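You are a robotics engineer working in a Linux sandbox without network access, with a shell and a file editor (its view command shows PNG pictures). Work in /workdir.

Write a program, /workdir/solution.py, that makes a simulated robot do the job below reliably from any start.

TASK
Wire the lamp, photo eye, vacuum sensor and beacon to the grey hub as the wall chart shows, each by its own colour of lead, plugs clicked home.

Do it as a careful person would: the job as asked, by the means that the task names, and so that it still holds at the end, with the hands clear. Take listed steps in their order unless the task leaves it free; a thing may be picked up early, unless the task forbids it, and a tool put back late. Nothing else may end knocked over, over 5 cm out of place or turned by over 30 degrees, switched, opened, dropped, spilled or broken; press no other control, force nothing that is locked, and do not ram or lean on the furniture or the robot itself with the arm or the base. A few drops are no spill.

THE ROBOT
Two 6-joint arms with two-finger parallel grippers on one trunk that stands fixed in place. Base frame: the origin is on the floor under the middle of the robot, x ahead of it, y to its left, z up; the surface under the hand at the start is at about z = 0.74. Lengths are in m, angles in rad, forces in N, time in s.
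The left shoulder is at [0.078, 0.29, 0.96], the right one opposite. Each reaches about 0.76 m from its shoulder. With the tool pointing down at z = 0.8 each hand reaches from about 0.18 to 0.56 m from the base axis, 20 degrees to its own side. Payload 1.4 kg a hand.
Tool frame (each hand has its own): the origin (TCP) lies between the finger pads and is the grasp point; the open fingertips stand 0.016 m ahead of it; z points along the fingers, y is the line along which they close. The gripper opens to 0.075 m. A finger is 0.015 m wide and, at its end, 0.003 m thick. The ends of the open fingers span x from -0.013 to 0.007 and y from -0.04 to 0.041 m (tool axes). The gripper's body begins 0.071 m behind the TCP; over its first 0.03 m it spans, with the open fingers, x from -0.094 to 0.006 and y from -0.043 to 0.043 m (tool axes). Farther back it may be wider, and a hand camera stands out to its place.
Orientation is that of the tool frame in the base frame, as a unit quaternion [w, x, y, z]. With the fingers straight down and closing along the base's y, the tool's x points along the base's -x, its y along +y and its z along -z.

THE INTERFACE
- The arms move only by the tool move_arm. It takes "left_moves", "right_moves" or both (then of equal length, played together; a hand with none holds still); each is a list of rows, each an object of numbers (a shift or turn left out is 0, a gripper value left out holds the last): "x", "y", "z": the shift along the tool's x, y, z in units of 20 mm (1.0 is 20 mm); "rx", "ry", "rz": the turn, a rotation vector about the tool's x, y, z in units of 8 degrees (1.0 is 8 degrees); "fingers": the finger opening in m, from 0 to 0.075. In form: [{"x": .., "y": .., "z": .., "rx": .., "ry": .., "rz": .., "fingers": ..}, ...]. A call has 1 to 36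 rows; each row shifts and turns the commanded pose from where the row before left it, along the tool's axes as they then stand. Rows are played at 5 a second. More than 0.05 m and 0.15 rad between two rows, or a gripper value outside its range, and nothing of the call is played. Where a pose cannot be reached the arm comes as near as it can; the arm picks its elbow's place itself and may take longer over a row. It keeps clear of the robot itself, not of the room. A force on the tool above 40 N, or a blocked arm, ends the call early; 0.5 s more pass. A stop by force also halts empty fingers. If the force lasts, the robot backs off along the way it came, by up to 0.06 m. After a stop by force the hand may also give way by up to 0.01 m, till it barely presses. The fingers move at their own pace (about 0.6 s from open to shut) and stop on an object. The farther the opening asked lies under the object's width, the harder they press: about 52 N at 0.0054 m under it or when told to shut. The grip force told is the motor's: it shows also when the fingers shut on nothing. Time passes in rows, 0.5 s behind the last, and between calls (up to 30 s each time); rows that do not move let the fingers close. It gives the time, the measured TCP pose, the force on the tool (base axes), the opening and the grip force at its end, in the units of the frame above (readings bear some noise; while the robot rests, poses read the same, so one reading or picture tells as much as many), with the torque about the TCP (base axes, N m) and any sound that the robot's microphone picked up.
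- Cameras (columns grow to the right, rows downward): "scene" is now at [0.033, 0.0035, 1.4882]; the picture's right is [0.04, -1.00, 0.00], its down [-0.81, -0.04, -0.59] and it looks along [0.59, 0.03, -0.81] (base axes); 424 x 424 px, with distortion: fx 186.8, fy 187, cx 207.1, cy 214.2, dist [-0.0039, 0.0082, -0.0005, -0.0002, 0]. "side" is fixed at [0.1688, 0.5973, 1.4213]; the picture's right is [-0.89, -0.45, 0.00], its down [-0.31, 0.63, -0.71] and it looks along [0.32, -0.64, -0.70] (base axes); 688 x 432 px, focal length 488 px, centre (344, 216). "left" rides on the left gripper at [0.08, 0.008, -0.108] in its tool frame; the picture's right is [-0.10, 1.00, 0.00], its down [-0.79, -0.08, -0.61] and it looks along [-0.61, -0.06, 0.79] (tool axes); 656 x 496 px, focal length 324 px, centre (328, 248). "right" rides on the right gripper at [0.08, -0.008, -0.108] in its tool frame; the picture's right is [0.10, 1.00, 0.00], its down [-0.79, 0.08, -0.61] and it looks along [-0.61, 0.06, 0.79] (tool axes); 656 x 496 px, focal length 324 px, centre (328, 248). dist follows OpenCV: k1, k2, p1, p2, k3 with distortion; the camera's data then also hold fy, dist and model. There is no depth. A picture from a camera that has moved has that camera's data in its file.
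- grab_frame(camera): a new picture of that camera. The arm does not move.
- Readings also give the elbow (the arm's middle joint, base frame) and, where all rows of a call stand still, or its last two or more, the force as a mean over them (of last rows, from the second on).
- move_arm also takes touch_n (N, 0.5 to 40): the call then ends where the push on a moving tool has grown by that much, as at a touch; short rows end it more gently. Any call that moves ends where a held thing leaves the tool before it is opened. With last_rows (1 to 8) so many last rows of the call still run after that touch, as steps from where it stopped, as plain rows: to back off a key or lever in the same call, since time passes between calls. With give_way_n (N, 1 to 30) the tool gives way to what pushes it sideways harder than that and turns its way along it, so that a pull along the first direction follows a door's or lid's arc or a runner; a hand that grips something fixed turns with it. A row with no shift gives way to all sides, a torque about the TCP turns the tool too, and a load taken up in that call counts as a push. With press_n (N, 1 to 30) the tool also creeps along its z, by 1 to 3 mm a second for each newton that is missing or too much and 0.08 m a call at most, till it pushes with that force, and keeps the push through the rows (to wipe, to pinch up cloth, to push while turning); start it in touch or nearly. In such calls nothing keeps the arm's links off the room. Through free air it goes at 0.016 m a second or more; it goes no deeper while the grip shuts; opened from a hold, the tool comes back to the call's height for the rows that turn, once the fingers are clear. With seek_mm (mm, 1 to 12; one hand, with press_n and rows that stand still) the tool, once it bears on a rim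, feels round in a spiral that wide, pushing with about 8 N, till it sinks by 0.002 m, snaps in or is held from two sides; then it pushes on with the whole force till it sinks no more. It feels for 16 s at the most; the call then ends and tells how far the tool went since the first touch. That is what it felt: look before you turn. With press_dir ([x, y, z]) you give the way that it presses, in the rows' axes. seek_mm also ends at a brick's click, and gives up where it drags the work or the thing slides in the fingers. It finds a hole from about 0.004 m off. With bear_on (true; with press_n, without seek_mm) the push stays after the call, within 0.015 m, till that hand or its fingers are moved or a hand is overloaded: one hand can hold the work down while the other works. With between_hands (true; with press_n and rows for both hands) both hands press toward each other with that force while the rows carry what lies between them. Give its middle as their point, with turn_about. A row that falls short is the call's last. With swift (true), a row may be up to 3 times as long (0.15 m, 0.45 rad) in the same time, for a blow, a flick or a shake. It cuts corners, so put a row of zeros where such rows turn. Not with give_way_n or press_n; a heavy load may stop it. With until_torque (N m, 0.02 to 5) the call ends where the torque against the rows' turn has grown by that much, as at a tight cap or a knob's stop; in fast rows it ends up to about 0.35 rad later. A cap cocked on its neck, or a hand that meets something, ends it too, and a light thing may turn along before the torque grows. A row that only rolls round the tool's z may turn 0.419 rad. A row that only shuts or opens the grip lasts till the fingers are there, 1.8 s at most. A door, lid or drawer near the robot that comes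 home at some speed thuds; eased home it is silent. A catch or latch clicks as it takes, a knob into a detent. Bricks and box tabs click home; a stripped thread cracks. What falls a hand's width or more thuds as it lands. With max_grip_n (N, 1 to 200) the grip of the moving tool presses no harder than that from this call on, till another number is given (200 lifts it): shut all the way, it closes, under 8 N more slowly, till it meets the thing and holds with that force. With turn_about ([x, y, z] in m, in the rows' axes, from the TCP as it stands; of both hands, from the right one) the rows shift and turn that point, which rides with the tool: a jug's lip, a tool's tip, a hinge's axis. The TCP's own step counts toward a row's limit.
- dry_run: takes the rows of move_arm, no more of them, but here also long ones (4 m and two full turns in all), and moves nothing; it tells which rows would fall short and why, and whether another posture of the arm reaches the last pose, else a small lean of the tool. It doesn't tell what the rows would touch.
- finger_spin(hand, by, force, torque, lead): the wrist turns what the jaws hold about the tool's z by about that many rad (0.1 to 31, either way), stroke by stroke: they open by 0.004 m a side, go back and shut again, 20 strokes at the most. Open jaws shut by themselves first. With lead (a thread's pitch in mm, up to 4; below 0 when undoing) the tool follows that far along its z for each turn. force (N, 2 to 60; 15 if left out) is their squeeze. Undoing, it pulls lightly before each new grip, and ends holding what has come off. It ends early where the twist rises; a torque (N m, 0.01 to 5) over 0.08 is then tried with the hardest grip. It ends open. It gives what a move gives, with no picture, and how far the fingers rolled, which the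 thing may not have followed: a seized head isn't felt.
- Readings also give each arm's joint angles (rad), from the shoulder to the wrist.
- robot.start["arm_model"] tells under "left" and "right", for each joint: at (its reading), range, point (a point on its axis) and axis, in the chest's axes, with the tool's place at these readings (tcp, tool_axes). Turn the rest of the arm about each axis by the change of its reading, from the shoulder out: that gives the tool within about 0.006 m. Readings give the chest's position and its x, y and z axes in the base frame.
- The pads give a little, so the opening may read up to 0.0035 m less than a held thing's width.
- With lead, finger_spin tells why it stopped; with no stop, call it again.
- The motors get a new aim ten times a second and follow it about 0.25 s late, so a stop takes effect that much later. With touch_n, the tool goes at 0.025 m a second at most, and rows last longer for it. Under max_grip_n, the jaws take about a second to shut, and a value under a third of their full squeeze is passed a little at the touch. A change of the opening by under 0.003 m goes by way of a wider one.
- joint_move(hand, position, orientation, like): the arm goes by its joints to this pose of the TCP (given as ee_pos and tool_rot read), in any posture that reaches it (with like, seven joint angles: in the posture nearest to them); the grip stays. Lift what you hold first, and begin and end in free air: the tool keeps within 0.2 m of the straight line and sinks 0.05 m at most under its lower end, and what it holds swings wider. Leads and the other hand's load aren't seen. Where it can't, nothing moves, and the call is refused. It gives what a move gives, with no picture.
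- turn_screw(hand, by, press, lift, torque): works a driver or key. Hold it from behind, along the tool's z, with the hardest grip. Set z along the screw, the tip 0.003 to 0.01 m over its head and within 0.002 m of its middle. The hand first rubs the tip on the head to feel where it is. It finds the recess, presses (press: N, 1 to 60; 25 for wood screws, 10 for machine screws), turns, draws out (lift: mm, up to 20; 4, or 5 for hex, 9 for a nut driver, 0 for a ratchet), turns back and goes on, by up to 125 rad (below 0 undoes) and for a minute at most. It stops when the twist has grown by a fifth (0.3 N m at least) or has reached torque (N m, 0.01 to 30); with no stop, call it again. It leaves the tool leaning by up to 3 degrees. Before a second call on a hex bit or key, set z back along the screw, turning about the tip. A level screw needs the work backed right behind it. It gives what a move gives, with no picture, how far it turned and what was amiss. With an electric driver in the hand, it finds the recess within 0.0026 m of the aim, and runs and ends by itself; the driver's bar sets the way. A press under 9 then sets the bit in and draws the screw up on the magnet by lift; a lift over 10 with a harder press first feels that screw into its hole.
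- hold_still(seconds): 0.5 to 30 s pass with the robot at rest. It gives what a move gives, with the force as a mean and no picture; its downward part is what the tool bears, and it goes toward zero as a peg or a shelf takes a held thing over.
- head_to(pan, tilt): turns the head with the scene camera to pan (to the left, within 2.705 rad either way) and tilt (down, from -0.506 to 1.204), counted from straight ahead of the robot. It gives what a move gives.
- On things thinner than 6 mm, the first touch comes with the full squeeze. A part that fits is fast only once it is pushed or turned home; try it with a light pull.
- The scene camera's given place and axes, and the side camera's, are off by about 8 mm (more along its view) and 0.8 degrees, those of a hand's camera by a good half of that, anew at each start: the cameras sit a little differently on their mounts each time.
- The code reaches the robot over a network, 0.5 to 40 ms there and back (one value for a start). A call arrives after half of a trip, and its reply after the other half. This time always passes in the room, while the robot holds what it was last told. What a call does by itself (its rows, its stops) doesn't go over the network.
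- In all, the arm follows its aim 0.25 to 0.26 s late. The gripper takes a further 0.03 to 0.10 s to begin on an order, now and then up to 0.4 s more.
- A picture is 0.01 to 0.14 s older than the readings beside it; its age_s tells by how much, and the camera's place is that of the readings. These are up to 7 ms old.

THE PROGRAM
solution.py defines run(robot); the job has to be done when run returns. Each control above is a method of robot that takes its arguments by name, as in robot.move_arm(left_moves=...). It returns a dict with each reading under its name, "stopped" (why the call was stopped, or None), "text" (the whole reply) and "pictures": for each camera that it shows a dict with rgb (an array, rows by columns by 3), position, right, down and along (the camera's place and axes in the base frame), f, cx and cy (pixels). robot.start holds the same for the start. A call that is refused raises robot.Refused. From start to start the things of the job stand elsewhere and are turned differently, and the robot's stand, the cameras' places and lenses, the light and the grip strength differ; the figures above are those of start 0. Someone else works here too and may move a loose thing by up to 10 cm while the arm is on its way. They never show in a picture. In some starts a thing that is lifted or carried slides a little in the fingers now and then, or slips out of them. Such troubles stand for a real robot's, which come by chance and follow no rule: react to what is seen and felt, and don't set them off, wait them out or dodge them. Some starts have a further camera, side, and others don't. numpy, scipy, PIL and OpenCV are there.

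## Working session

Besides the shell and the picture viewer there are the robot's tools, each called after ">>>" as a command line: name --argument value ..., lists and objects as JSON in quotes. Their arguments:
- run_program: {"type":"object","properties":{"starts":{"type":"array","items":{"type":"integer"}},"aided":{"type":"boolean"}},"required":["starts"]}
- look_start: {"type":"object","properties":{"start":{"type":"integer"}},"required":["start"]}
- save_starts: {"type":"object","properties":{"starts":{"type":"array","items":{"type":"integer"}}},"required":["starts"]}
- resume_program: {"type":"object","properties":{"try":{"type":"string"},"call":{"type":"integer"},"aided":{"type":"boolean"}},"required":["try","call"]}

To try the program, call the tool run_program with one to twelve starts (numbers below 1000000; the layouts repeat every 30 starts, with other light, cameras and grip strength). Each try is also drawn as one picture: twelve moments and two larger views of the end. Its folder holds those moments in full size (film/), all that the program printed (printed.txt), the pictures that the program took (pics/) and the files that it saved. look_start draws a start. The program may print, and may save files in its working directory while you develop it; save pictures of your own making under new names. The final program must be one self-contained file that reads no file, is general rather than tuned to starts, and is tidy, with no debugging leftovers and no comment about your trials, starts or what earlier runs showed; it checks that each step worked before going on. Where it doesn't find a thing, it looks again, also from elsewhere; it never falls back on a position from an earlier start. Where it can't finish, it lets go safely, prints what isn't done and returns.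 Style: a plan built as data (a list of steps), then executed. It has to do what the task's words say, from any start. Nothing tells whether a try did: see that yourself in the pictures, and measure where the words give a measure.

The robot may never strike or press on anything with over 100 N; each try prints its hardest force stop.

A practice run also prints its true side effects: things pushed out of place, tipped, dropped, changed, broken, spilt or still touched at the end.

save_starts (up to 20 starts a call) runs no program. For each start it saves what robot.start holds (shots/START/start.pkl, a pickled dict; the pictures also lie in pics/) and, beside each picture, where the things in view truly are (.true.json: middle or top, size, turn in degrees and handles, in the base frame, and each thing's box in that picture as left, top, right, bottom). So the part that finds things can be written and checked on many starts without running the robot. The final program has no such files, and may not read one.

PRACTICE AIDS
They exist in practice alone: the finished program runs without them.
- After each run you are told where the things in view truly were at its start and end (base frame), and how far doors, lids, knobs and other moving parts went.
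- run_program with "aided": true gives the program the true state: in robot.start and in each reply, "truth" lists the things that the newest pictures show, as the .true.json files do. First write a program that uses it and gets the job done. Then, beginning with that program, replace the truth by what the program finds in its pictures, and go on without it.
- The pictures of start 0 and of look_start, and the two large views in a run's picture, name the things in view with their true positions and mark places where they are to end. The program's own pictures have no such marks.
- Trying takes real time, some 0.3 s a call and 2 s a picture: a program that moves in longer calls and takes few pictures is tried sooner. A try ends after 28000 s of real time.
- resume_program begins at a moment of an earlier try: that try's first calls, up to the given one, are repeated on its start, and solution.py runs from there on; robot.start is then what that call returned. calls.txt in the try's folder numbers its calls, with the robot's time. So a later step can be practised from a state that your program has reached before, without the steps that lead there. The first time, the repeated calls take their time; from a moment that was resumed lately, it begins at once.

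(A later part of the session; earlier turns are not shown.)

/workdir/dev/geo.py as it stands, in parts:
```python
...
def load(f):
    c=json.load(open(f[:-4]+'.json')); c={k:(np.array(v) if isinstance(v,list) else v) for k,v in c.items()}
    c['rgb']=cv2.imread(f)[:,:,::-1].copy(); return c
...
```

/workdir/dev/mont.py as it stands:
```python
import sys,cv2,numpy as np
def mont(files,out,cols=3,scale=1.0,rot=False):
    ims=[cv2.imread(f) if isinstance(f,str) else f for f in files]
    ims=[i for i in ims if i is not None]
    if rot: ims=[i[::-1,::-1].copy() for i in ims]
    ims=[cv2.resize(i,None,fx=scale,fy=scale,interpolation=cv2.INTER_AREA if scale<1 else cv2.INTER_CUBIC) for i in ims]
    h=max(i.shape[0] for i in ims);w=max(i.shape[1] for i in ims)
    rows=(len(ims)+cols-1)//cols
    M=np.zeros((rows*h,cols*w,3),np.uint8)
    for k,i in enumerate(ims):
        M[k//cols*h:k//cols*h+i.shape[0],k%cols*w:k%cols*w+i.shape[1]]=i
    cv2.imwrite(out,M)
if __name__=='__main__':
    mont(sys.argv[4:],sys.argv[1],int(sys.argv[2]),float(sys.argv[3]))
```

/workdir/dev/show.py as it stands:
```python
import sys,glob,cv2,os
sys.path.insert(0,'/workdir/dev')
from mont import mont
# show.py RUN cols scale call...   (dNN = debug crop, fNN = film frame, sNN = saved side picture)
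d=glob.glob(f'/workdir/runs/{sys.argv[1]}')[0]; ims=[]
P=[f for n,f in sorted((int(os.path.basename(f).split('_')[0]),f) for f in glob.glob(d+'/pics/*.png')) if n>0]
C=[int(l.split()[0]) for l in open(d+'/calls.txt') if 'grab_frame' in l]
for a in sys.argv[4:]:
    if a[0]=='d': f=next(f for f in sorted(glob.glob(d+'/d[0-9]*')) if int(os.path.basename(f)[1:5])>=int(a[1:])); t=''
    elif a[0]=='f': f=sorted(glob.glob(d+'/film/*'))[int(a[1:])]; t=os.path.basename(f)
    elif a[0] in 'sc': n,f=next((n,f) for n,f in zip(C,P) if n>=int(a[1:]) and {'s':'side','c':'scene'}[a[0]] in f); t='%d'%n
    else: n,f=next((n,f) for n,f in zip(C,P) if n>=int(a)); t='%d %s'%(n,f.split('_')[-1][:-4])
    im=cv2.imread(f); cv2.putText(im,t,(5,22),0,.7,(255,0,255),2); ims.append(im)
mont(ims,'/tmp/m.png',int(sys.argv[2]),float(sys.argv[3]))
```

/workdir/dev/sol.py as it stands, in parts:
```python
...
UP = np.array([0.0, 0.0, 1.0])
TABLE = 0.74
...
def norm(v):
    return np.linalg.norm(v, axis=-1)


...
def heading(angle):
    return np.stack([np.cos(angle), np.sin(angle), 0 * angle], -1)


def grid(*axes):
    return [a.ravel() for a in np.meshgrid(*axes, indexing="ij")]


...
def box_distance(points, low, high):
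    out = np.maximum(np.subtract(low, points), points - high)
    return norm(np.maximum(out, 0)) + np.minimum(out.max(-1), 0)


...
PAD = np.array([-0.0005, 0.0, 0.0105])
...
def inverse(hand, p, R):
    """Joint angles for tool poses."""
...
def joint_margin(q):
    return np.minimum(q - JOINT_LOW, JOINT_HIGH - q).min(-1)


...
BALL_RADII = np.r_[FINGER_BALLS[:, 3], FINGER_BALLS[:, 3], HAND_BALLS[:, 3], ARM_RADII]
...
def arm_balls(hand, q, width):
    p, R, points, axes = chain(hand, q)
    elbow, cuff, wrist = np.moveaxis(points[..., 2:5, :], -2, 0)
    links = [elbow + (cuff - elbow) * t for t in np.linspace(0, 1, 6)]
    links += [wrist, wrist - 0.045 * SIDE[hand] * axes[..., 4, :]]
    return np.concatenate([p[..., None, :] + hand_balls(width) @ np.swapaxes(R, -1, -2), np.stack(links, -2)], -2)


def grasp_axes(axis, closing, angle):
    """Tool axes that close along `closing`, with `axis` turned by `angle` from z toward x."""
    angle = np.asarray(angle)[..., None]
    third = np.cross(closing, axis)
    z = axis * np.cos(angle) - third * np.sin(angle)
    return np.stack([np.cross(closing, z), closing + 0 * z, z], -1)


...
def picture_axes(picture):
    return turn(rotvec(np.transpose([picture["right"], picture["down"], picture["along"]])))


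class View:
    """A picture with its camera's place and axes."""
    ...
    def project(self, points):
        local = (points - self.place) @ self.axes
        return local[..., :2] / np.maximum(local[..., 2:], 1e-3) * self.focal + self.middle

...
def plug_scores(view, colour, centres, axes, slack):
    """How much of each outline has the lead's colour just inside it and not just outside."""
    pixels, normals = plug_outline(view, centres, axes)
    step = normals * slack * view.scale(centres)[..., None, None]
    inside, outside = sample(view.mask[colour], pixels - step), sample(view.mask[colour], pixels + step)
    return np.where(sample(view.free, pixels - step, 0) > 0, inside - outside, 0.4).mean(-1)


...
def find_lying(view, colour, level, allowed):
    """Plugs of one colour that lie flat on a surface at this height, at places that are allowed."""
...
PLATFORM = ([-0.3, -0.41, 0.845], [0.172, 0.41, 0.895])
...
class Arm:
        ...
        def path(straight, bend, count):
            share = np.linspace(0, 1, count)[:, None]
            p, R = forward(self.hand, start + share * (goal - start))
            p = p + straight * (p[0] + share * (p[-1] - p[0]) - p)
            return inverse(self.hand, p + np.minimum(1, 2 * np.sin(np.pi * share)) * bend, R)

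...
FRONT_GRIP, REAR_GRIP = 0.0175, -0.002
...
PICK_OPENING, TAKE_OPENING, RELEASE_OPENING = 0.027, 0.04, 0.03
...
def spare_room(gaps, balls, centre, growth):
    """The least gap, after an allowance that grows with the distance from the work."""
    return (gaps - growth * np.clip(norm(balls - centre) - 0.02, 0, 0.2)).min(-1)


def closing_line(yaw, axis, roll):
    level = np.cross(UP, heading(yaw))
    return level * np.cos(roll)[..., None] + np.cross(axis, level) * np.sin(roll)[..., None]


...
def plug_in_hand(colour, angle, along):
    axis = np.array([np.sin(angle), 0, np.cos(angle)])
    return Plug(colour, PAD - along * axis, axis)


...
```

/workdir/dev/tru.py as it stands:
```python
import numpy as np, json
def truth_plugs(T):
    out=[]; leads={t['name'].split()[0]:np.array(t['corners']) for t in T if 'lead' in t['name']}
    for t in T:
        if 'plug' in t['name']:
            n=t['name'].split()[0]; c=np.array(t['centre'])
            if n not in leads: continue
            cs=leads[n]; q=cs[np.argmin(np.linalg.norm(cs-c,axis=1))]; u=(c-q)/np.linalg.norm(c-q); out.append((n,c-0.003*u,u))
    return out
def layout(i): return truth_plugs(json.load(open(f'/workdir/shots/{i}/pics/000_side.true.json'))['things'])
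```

```bash
cd /workdir && ls runs/012_start0/pics/*.png | tr '\n' ' '; python3 - <<'EOF'
import glob,cv2,sys
sys.path.insert(0,'dev')
from mont import mont
P=sorted(glob.glob('runs/012_start0/pics/*.png'))
S=[f for f in P if 'side' in f and '000_' not in f]
C=[f for f in P if 'scene' in f and '000_' not in f]
ims=[cv2.resize(cv2.imread(f)[60:400,150:520],None,fx=1.3,fy=1.3) for f in S[-8:][0:6:2]]+[cv2.resize(cv2.imread(f)[100:270,90:275],None,fx=2.6,fy=2.6,interpolation=cv2.INTER_CUBIC) for f in C[-8:][0:6:2]]
mont(ims,'/tmp/m.png',3,1)
EOF
```

```text
runs/012_start0/pics/373_side.png runs/012_start0/pics/374_scene.png runs/012_start0/pics/375_left.png runs/012_start0/pics/376_right.png runs/012_start0/pics/378_side.png runs/012_start0/pics/379_scene.png runs/012_start0/pics/381_side.png runs/012_start0/pics/382_scene.png runs/012_start0/pics/384_side.png runs/012_start0/pics/385_scene.png runs/012_start0/pics/387_side.png runs/012_start0/pics/388_scene.png runs/012_start0/pics/390_side.png runs/012_start0/pics/391_scene.png runs/012_start0/pics/393_side.png runs/012_start0/pics/394_scene.png runs/012_start0/pics/396_side.png runs/012_start0/pics/397_scene.png 
```

View /tmp/m.png

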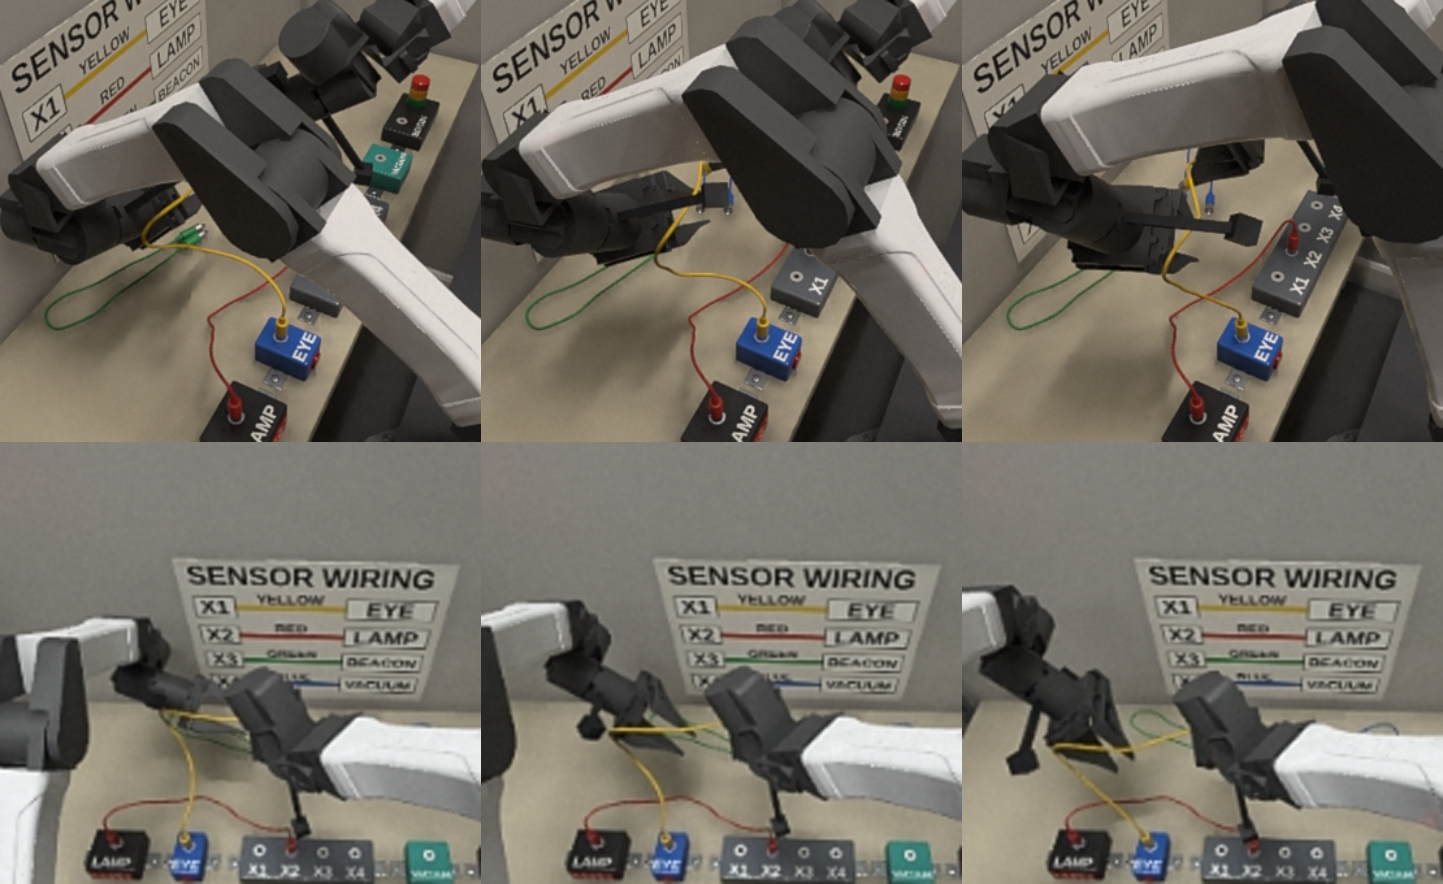

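```bash
cd /workdir && python3 - <<'EOF'
import pickle,numpy as np
np.set_printoptions(precision=3,suppress=True)
for cam,T,poses in pickle.load(open('runs/012_start0/out.pkl','rb')):
    if cam!='scene': continue
    p,R=poses[0]
    for t in T:
        if t['name']=='yellow lead':
            print('p',p,'z',R[:,2],'x',R[:,0],'top',t['top_z']); print(np.array(t['corners']).ravel()); print(((np.array(t['corners']+[t['centre']])-p)@R*1000).round().tolist())
EOF
python3 - <<'EOF'
import glob,cv2,sys
sys.path.insert(0,'/workdir/dev')
from mont import mont
d='/workdir/runs/012_start0/pics/'
mont([d+'375_left.png',d+'376_right.png',d+'390_side.png',d+'396_side.png'],'/tmp/m.png',2,1)
EOF
```

```text
p [0.469 0.123 0.915] z [-0.123 -0.907 -0.402] x [-0.614 -0.249  0.749] top 0.944
[0.474 0.247 0.919 0.324 0.207 0.821 0.435 0.072 0.929 0.46  0.088 0.928]
[[-31.0, 36.0, -115.0], [-3.0, 191.0, -21.0], [44.0, 2.0, 45.0], [24.0, -12.0, 27.0], [2.0, 56.0, -43.0]]
p [0.449 0.146 0.916] z [-0.117 -0.854 -0.506] x [-0.696 -0.294  0.656] top 0.954
[0.455 0.254 0.927 0.323 0.205 0.83  0.435 0.072 0.929 0.46  0.089 0.929]
[[-29.0, 36.0, -99.0], [14.0, 163.0, 8.0], [40.0, -29.0, 58.0], [17.0, -39.0, 41.0], [4.0, 40.0, -24.0]]
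p [0.422 0.178 0.927] z [-0.1   -0.761 -0.641] x [-0.801 -0.321  0.506] top 0.967
[0.416 0.274 0.944 0.323 0.205 0.835 0.436 0.075 0.93  0.459 0.093 0.931]
[[-18.0, 48.0, -84.0], [24.0, 127.0, 48.0], [23.0, -68.0, 75.0], [-1.0, -72.0, 58.0], [2.0, 22.0, -5.0]]
p [0.397 0.207 0.936] z [-0.07  -0.652 -0.755] x [-0.881 -0.315  0.353] top 0.979
[0.383 0.284 0.96  0.323 0.206 0.84  0.433 0.081 0.931 0.455 0.095 0.933]
[[-4.0, 47.0, -67.0], [32.0, 87.0, 79.0], [6.0, -101.0, 84.0], [-17.0, -102.0, 72.0], [4.0, 3.0, 12.0]]
p [0.378 0.231 0.943] z [-0.035 -0.547 -0.836] x [-0.937 -0.272  0.218] top 0.991
[0.367 0.301 0.978 0.328 0.215 0.839 0.421 0.103 0.936 0.442 0.119 0.939]
[[-2.0, 42.0, -68.0], [28.0, 57.0, 97.0], [-7.0, -113.0, 74.0], [-31.0, -109.0, 62.0], [3.0, -6.0, 13.0]]
p [0.361 0.247 0.944] z [ 0.005 -0.461 -0.887] x [-0.974 -0.204  0.101] top 0.995
[0.353 0.313 0.984 0.353 0.313 0.984 0.409 0.119 0.938 0.429 0.135 0.941]
[[-2.0, 41.0, -66.0], [-2.0, 41.0, -66.0], [-21.0, -119.0, 64.0], [-44.0, -111.0, 54.0], [-1.0, -12.0, 14.0]]
p [0.351 0.281 0.966] z [ 0.132 -0.311 -0.941] x [-0.985 -0.15  -0.088] top 1.022
[0.341 0.342 1.008 0.337 0.337 1.02  0.396 0.146 0.957 0.412 0.159 0.957]
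[[-3.0, 44.0, -60.0], [1.0, 36.0, -70.0], [-23.0, -129.0, 57.0], [-41.0, -119.0, 55.0], [-4.0, -7.0, 12.0]]
p [0.338 0.304 0.975] z [ 0.185 -0.194 -0.963] x [-0.982 -0.062 -0.176] top 1.035
[0.329 0.358 1.023 0.324 0.354 1.034 0.382 0.164 0.965 0.398 0.179 0.966]
[[-3.0, 43.0, -58.0], [-0.0, 37.0, -69.0], [-33.0, -137.0, 45.0], [-50.0, -123.0, 44.0], [-5.0, -14.0, 10.0]]
```

View /tmp/m.png

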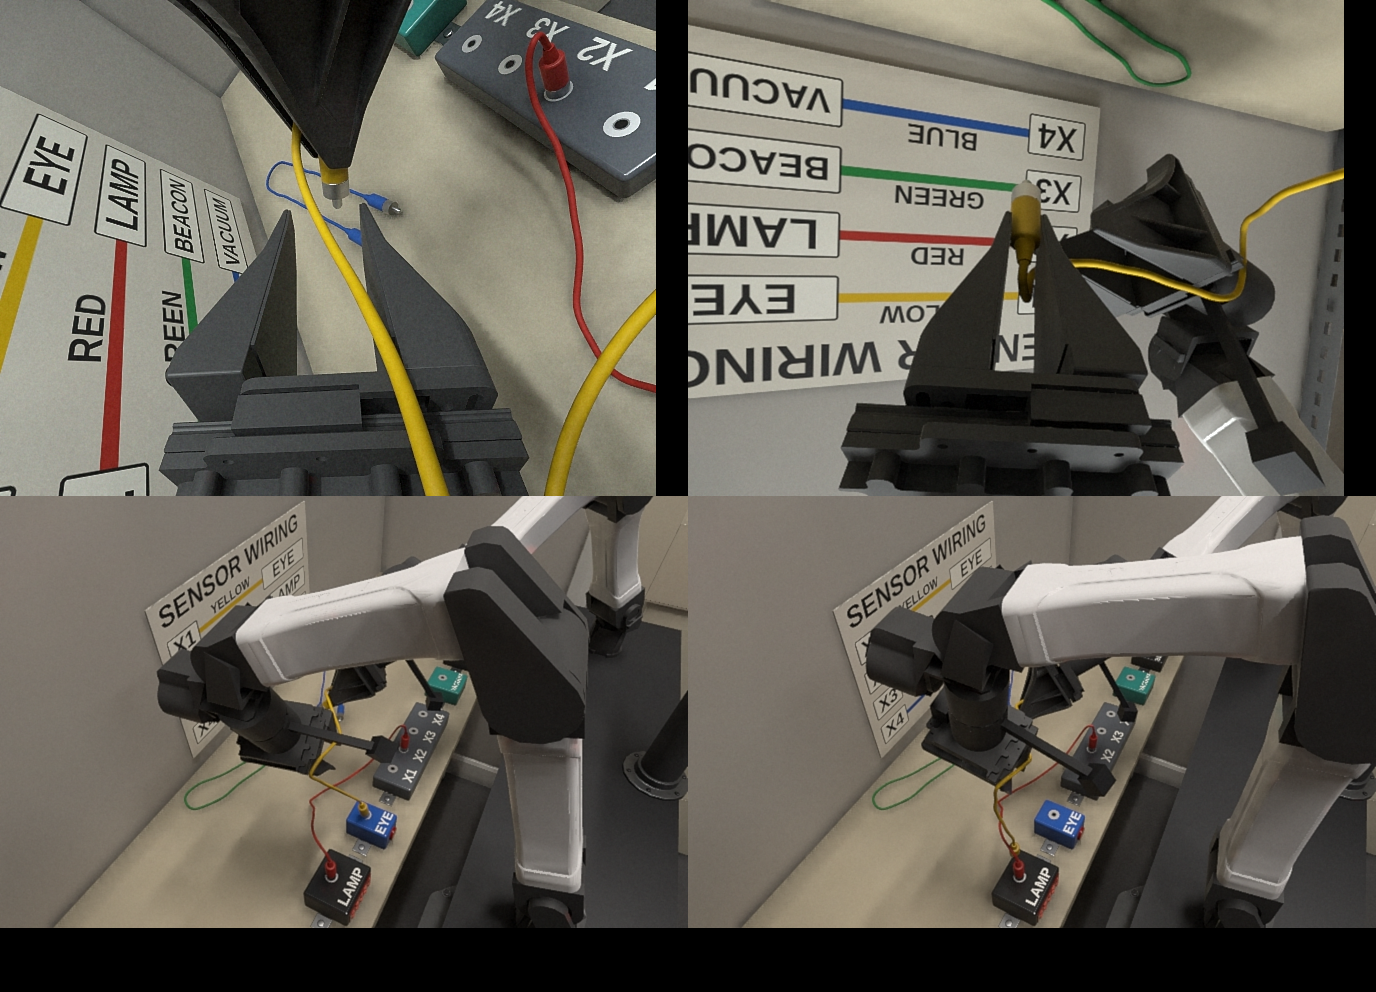

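```bash
cd /workdir && cat > dev/s5.py <<'EOF'
import sys; sys.path.insert(0,'dev')
from sol import *
np.set_printoptions(linewidth=200,precision=2,suppress=True)
def study(place,a,aB,mind=45):
    yaw,dip,roll,tilt=np.radians(grid(np.arange(-90,181,15),[0,10,20,30,40,50],np.arange(-45,46,15),[0,15,-15,30,-30,180,165,195,150,210]))
    axis=heading(yaw)*np.cos(dip)[:,None]-np.outer(np.sin(dip),UP)
    held=plug_in_hand('red',np.radians(a),FRONT_GRIP)
    R=grasp_axes(axis,closing_line(yaw,axis,roll+np.pi*(a>0)),np.radians(a)+0*yaw); qg=inverse('left',place-R@held.centre,R); gd=np.degrees(np.arcsin(-R[:,2,2]))
    R2=grasp_axes(axis,closing_line(yaw,axis,tilt),np.radians(aB)+0*yaw); p=place+REAR_GRIP*axis-R2@PAD; qt=inverse('right',p,R2); qb=inverse('right',p-.045*R2[...,2]+.06*UP,R2)
    ok=np.flatnonzero((joint_margin(qg)>.15)&(joint_margin(qt)>.15)&(joint_margin(qb)>.12)&(gd>=mind-.1))
    for w in ((0.013, TAKE_OPENING), (0.013, 0.013), (RELEASE_OPENING, 0.013)):
        if not len(ok): break
        m,t=arm_balls('left',qg[ok],w[0]),arm_balls('right',qt[ok],w[1]); gaps=(norm(m[:,:,None]-t[:,None])-BALL_RADII).min(-1)-BALL_RADII
        ok=ok[(spare_room(gaps,m,place,0.12)>0.0025)&((box_distance(t,*PLATFORM)-BALL_RADII).min(-1)>.012)]
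    D=np.degrees
    if not len(ok): return '-'
    return 'n%3d yaw %4.0f..%3.0f dip %2.0f..%2.0f up%d'%(len(ok),D(yaw[ok].min()),D(yaw[ok].max()),D(dip[ok].min()),D(dip[ok].max()),(np.cos(tilt[ok])>0).sum())
for place in ([.32,0,.9],[.42,0,.9],[.52,0,.9]):
    print(place)
    for a in (-90,-105,-120,105,120):
        print('%5d'%a,' | '.join('%-36s'%study(np.array(place),a,aB) for aB in (-28,-15,0,15)))
EOF
python3 dev/s5.py; python3 - <<'EOF'
import sys; sys.path.insert(0,'/workdir/dev')
from tru import *
for i in range(30):
    try: L=layout(i)
    except Exception as e: print(i,'-'); continue
    d={}
    for n,c,u in L: d.setdefault(n,[]).append(c[0])
    print(i,''.join(k[0] for k in sorted(d,key=lambda k:np.mean(d[k]))),end='; ')
EOF
awk '$1>=120 && $1<=200' runs/011_start0/log.txt | cut -c1-150 | head -30; awk '$1>=635 && $1<=700' runs/011_start0/log.txt | grep -v "exert 0.0\|exert 5.5"| cut -c1-150 | head -50
```

```text
[0.32, 0, 0.9]
  -90 n 17 yaw  -15.. 90 dip  0..30 up17   | n 13 yaw    0.. 90 dip  0..30 up12   | n 15 yaw   60.. 90 dip 10..40 up14   | n 82 yaw   30.. 90 dip 20..40 up80  
 -105 n 14 yaw   30.. 75 dip  0..20 up14   | n 12 yaw   60.. 75 dip  0..20 up12   | n 75 yaw   30.. 75 dip 10..30 up75   | n 18 yaw   45.. 75 dip 20..30 up18  
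 -120 n 80 yaw   45.. 75 dip  0..10 up80   | n 83 yaw   45.. 75 dip  0..10 up83   | n 34 yaw   30.. 75 dip 10..10 up34   | -                                   
  105 -                                    | n  1 yaw  105..105 dip 30..30 up0    | n115 yaw   30..120 dip 10..30 up100  | n 41 yaw   45..120 dip  0..30 up28  
  120 -                                    | n124 yaw   45..105 dip  0..10 up124  | n 58 yaw   45..105 dip 10..10 up53   | n 19 yaw  105..120 dip  0..10 up0   
[0.42, 0, 0.9]
  -90 n 35 yaw  -15.. 90 dip  0..40 up34   | n 37 yaw  -15.. 90 dip  0..40 up34   | n 47 yaw    0.. 90 dip 10..40 up43   | n132 yaw   15.. 90 dip 20..40 up130 
 -105 n 31 yaw   15.. 90 dip  0..20 up31   | n 31 yaw   15.. 90 dip  0..20 up31   | n 91 yaw   15.. 90 dip 10..30 up90   | n 40 yaw   45.. 90 dip 20..30 up39  
 -120 n 75 yaw   30.. 75 dip  0..10 up75   | n 75 yaw   30.. 75 dip  0..10 up75   | n 30 yaw   45.. 75 dip 10..10 up30   | -                                   
  105 -                                    | n  1 yaw  105..105 dip 30..30 up0    | n 94 yaw   45..105 dip  0..30 up84   | n 45 yaw   45..105 dip  0..30 up34  
  120 -                                    | n 98 yaw   45..105 dip  0..10 up98   | n 50 yaw   60..105 dip  0..10 up50   | n 23 yaw  105..105 dip  0..10 up0   
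[0.52, 0, 0.9]
  -90 n 21 yaw   15.. 75 dip  0..30 up21   | n 24 yaw   15.. 75 dip  0..40 up23   | n 52 yaw   15.. 75 dip  0..40 up51   | n 61 yaw   45.. 75 dip 10..40 up61  
 -105 n 17 yaw   45.. 75 dip  0..20 up17   | n 18 yaw   45.. 75 dip  0..20 up18   | n 60 yaw   45.. 75 dip  0..20 up60   | n 16 yaw   60.. 75 dip 10..20 up16  
 -120 n 20 yaw   60.. 75 dip  0..10 up20   | n 20 yaw   60.. 75 dip  0..10 up20   | n 20 yaw   60.. 75 dip  0..10 up20   | n  3 yaw   75.. 75 dip 10..10 up3   
  105 -                                    | n  1 yaw   90.. 90 dip 30..30 up0    | n 54 yaw   45.. 90 dip  0..30 up52   | n 18 yaw   60..105 dip  0..30 up14  
  120 -                                    | n 47 yaw   60..105 dip  0..10 up47   | n 43 yaw   60.. 90 dip  0..10 up43   | n 12 yaw   75..105 dip  0..10 up5   
0 yrbg; 1 rybg; 2 yrgb; 3 rybg; 4 rygb; 5 yrbg; 6 yrbg; 7 rygb; 8 yrgb; 9 rygb; 10 yrgb; 11 yrgb; 12 rybg; 13 rygb; 14 rygb; 15 gyrb; 16 yrbg; 17 gyrb; 18 rygb; 19 rygb; 20 rygb; 21 rybg; 22 rygb; 23 rybg; 24 rybg; 25 yrbg; 26 yrbg; 27 rybg; 28 rygb; 29 yrbg;  120   199   158      exert 0.0 F [-0.1  0.5 -0. ] pin [-0.6 -0.4 -0.1] tilt 0.1
 121   200   160      exert 5.5 F [-1.2  0.1 -0.8] pin [-0.2 -0.5  0.3] tilt 0.1
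 122   202   163      exert -14.0 F [-0.5  0.3 12.1] pin [-1.8 -0.  -0.8] tilt 0.2
 123   204   166      exert 0.0 F [-1.2 -0.1  0.1] pin [-0.8 -0.2 -0.1] tilt 0.2
 123   204   166      > let_go left
 126   208   169    > pick red {'X2': 1.2}
 126   208   169      > search red
 130   212   172        lying red [0.469 0.128 0.746] yaw -84 err [-4.  2. -1.] tilt 90/90
 133   220   177      lying red [0.469 0.128 0.746] yaw -85 err [-4.  2. -1.] tilt 89/90
 136   224   180      grip left w 0.0 F [-1.6  0.8  6. ] at [0.477 0.11  0.767] z [ 0.03 -0.01 -1.  ]
 136   224   180      > let_go left
 139   228   183    > pick red {'X2': 1.2}
 139   228   184      > search red
 141   230   185        lying red [0.469 0.13  0.747] yaw -85 err [-4.  3. -0.] tilt 90/90
 144   233   188      lying red [0.47  0.13  0.745] yaw -84 err [-3.  3. -2.] tilt 89/90
 147   237   192      grip left w 0.0 F [-1.5  0.3  6.4] at [0.478 0.112 0.767] z [ 0.04 -0.   -1.  ]
 147   237   192      > let_go left
 150   241   197    > pick red {'X2': 1.2}
 150   241   197      > search red
 164   272   219        lying red [0.336 0.166 0.747] yaw -127 err [-5.  1.  0.] tilt 91/90
 167   276   222    > pick red {'X2': 1.2}
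 167   276   222      > search red
 169   279   225        lying red [0.338 0.168 0.747] yaw -127 err [-3.  3.  0.] tilt 90/90
 172   283   228    > pick red {'X2': 1.2}
 172   283   228      > search red
 188   317   255        lying red [0.336 0.166 0.747] yaw -127 err [-5.  1. -0.] tilt 91/90
 191   321   259      lying red [0.338 0.168 0.746] yaw -128 err [-2.  4. -1.] tilt 91/90
 198   328   265      grip left w 13.1 F [-0.9  0.1  4.6] at [0.327 0.151 0.757] z [ 0.24  0.3  -0.93]
 200   330   271      fit share 0.69 moved [-0.4 -0.9 -0.4] err [ 3.  8. -4.] tilt 91/91
 200   330   271      held left a 112.6 s 22.6 off 4.6 w 13.1
 636   916  1470      fit share 1.00 moved [-0.7  0.8  1.1] err [-4.  4. -2.] tilt 89/89
 636   916  1470      held right a -89.4 s 17.0 off 0.9 w 12.8
 636   916  1470    > pass_over right [-0.029  0.604  1.45   1.042  0.857  0.92 ] -0.002 0.262 [0.707 0.707 0.   ]
 638   918  1476      fit share 0.94 moved [ 0.5 -0.2 -0.7] err [-3.  2. -2.] tilt 57/61
 638   918  1476      held right a -85.9 s 17.7 off 0.7 w 12.8
 641   923  1486      fit share 0.95 moved [ 0.9  3.5 -1.9] err [-3.  6. -4.] tilt 57/61
 646   928  1496      grip left w 12.8 F [-1.2  1.7  0.3] at [ 0.442 -0.148  0.935] z [ 0.67 -0.68 -0.31]
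 649   933  1508    > seat left X3 .
 652   937  1518      fit share 1.00 moved [ 0.6 -0.5 -1. ] err [-1.  3. -0.] tilt 1/4
 652   937  1518      held left a 15.0 s -4.2 off 0.3 w 12.8
 654   938  1522      fit share 0.75 moved [ 0.1 -0.2 -0. ] err [-2.  2. -1.] tilt 0/3
 654   938  1522      held left a 15.5 s -4.2 off 0.5 w 12.8
 661   945  1540      exert -11.0 F [-0.2 -0.5  9.9] pin [ 2.3 -0.5  5.1] tilt 0.4
 662   947  1542      exert -20.0 F [-0.5 -0.2 21.6] pin [1.5 0.2 3.5] tilt 0.3
 669   955  1557      fit share 0.70 moved [ 0.2 -0.2 -0.3] err [-2.  1. -1.] tilt 1/4
 669   955  1557      held left a 15.4 s -4.5 off 0.8 w 12.8
 677   970  1577      exert -11.0 F [-0.8  0.8 11.9] pin [ 4.4 -1.8  5. ] tilt 1.1
 678   972  1580      exert -20.0 F [-0.9  0.2 21.2] pin [ 3.2 -1.1  3.5] tilt 1.1
 687   982  1594      fit share 1.00 moved [ 0.3 -0.2 -0.5] err [-1.  1. -1.] tilt 1/4
 687   982  1594      held left a 14.7 s -5.1 off 1.1 w 12.8
 692   994  1617      exert -11.0 F [ 0.7 -0.6  9.8] pin [ 0.2  0.5 -0.3] tilt 0.3
 693   996  1621      TEXT ['heard: snap']
 693   996  1621      exert -20.0 F [-0.1 -0.1 18. ] pin [-0.9  1.1 -5.1] tilt 0.2
 697  1005  1640      exert -14.0 F [-0.9  0.6 13.4] pin [-0.1  0.5 -4.8] tilt 0.5
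 698  1008  1645      > let_go left/workdir/dev/s5.py:8: RuntimeWarning: invalid value encountered in arcsin
  R=grasp_axes(axis,closing_line(yaw,axis,roll+np.pi*(a>0)),np.radians(a)+0*yaw); qg=inverse('left',place-R@held.centre,R); gd=np.degrees(np.arcsin(-R[:,2,2]))
```

```bash
cd /workdir && python3 dev/show.py 011* 4 0.58 133 152 154 156 164 167 191 200; sed -n '/^ 150/,/^ 200/p' runs/011_start0/log.txt | grep -v '^ ' | head
```

```text
red lead: the red plug is no longer where it was
red lead: the red plug is no longer where it was
```

View /tmp/m.png

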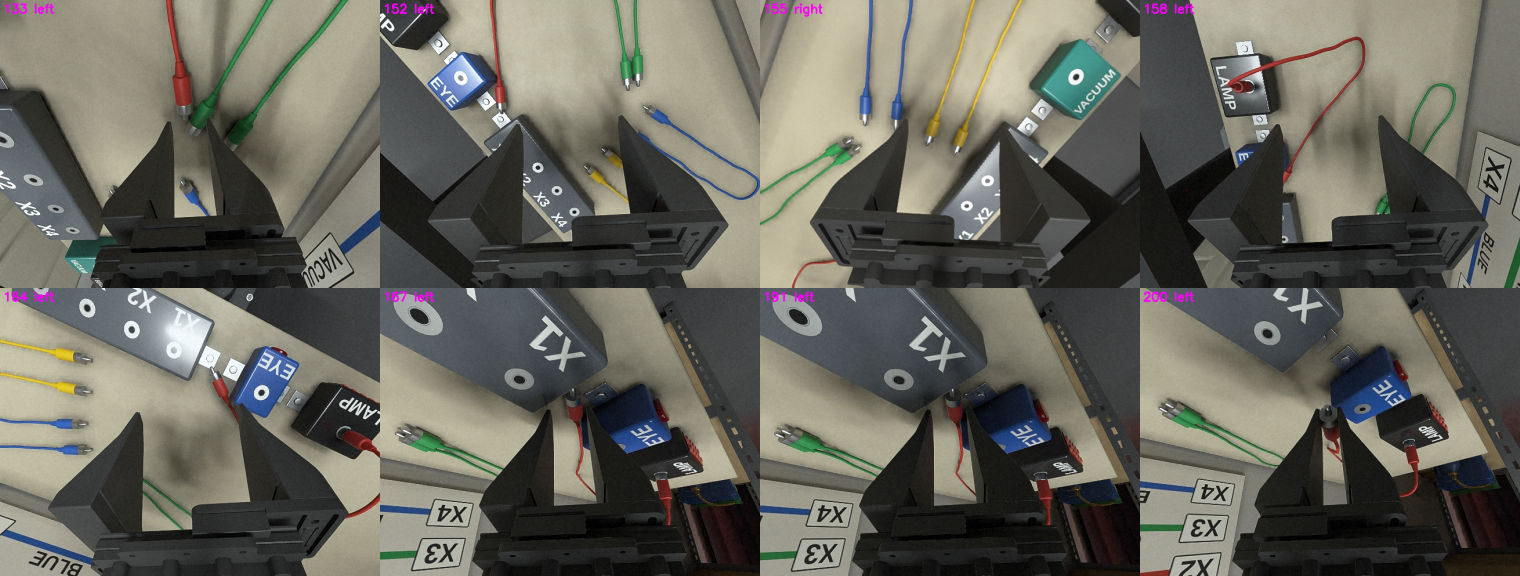

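```bash
cd /workdir && cat > dev/pv.py <<'EOF'
import sys,glob,os,json,cv2,numpy as np
def pic(run,call):
    d=glob.glob(f'/workdir/runs/{run}')[0]
    P=[f for n,f in sorted((int(os.path.basename(f).split('_')[0]),f) for f in glob.glob(d+'/pics/*.png')) if n>0]
    C=[int(l.split()[0]) for l in open(d+'/calls.txt') if 'grab_frame' in l]
    n,f=next((n,f) for n,f in zip(C,P) if n>=call); j=json.load(open(f[:-4]+'.json')); j['rgb']=cv2.imread(f)[:,:,::-1]; j['call']=n; return j
EOF
python3 - <<'EOF'
import sys; sys.path.insert(0,'/workdir/dev')
import sol
from sol import *
from pv import pic
from mont import mont
ims=[]
for c in (152,164):
    j=pic('011*',c); print([k for k in j])
    v=View(j,np.array(j['position']),picture_axes(j))
    f=sol.fit_plug
    def g(*a):
        r=f(*a); print('  fit',r[0].centre.round(3),r[0].axis.round(2),round(r[1],2),plug_scores(v,'red',r[0].centre,r[0].axis,.0016)); return r
    sol.fit_plug=g
    print(find_lying(v,'red',TABLE,lambda p:np.ones(len(p),bool))); sol.fit_plug=f
    o=(120,165) if c==152 else (120,340)
    ims+=[cv2.resize(x[o[0]:o[0]+90,o[1]:o[1]+90],None,fx=4,fy=4,interpolation=0) for x in (v.rgb[:,:,::-1],np.dstack([v.mask['red']*255]*3))]
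mont(ims,'/tmp/m.png',4,1)
EOF
```

```text
['position', 'right', 'down', 'along', 'f', 'cx', 'cy', 'age_s', 'rgb', 'call']
[]
['position', 'right', 'down', 'along', 'f', 'cx', 'cy', 'age_s', 'rgb', 'call']
  fit [0.336 0.165 0.749] [-0.57 -0.82 -0.  ] 0.97 0.83142036
  fit [0.337 0.167 0.743] [0.52 0.86 0.01] 0.64 0.68399805
[Plug(colour='red', centre=array([0.33616145, 0.16484075, 0.74886335]), axis=array([-0.57455394, -0.81845667, -0.00405608]))]
```

View /tmp/m.png

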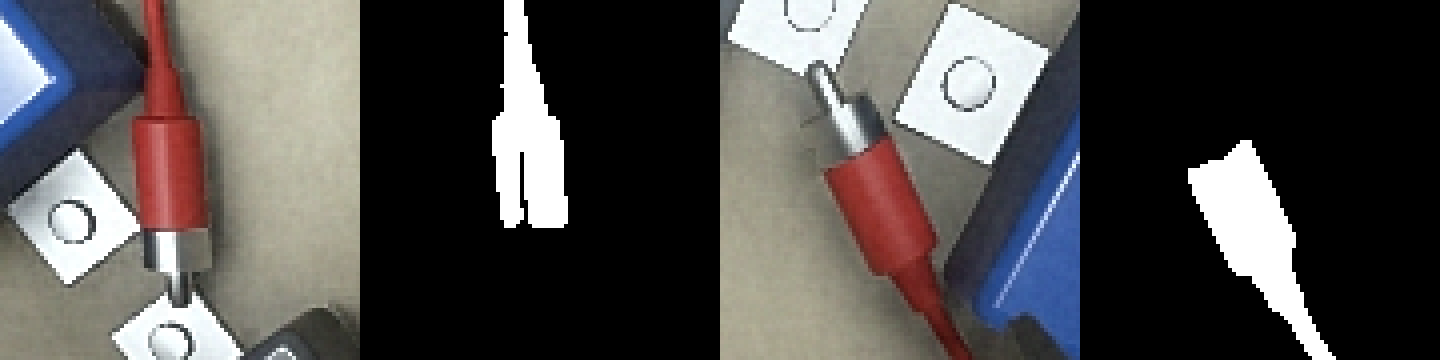

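```bash
cd /workdir && python3 - <<'EOF'
import sys,pickle; sys.path.insert(0,'/workdir/dev')
from sol import *
from mont import mont
ims=[]
for i,hub in ((0,(0.325,0.02)),(1,(0.225,0.05))):
    j=pickle.load(open(f'shots/{i}/start.pkl','rb'))['pictures']
    if 'side' not in j: continue
    j=j['side']; v=View(j,np.array(j['position']),picture_axes(j))
    z,y=np.meshgrid(np.arange(1.15,0.74,-0.001),hub[1]+np.arange(0.3,-0.3,-0.001),indexing='ij')
    px=v.project(np.stack([0*y+hub[0]+.305,y,z],-1)).astype(np.float32)
    ims.append(cv2.remap(v.rgb[:,:,::-1],px,None,1))
from pv import pic
j=pic('011*',323); v=View(j,np.array(j['position']),picture_axes(j)); ims.append(j['rgb'][::-1,::-1,::-1])
mont(ims,'/tmp/m.png',3,1)
EOF
```

```text
(no output)
```

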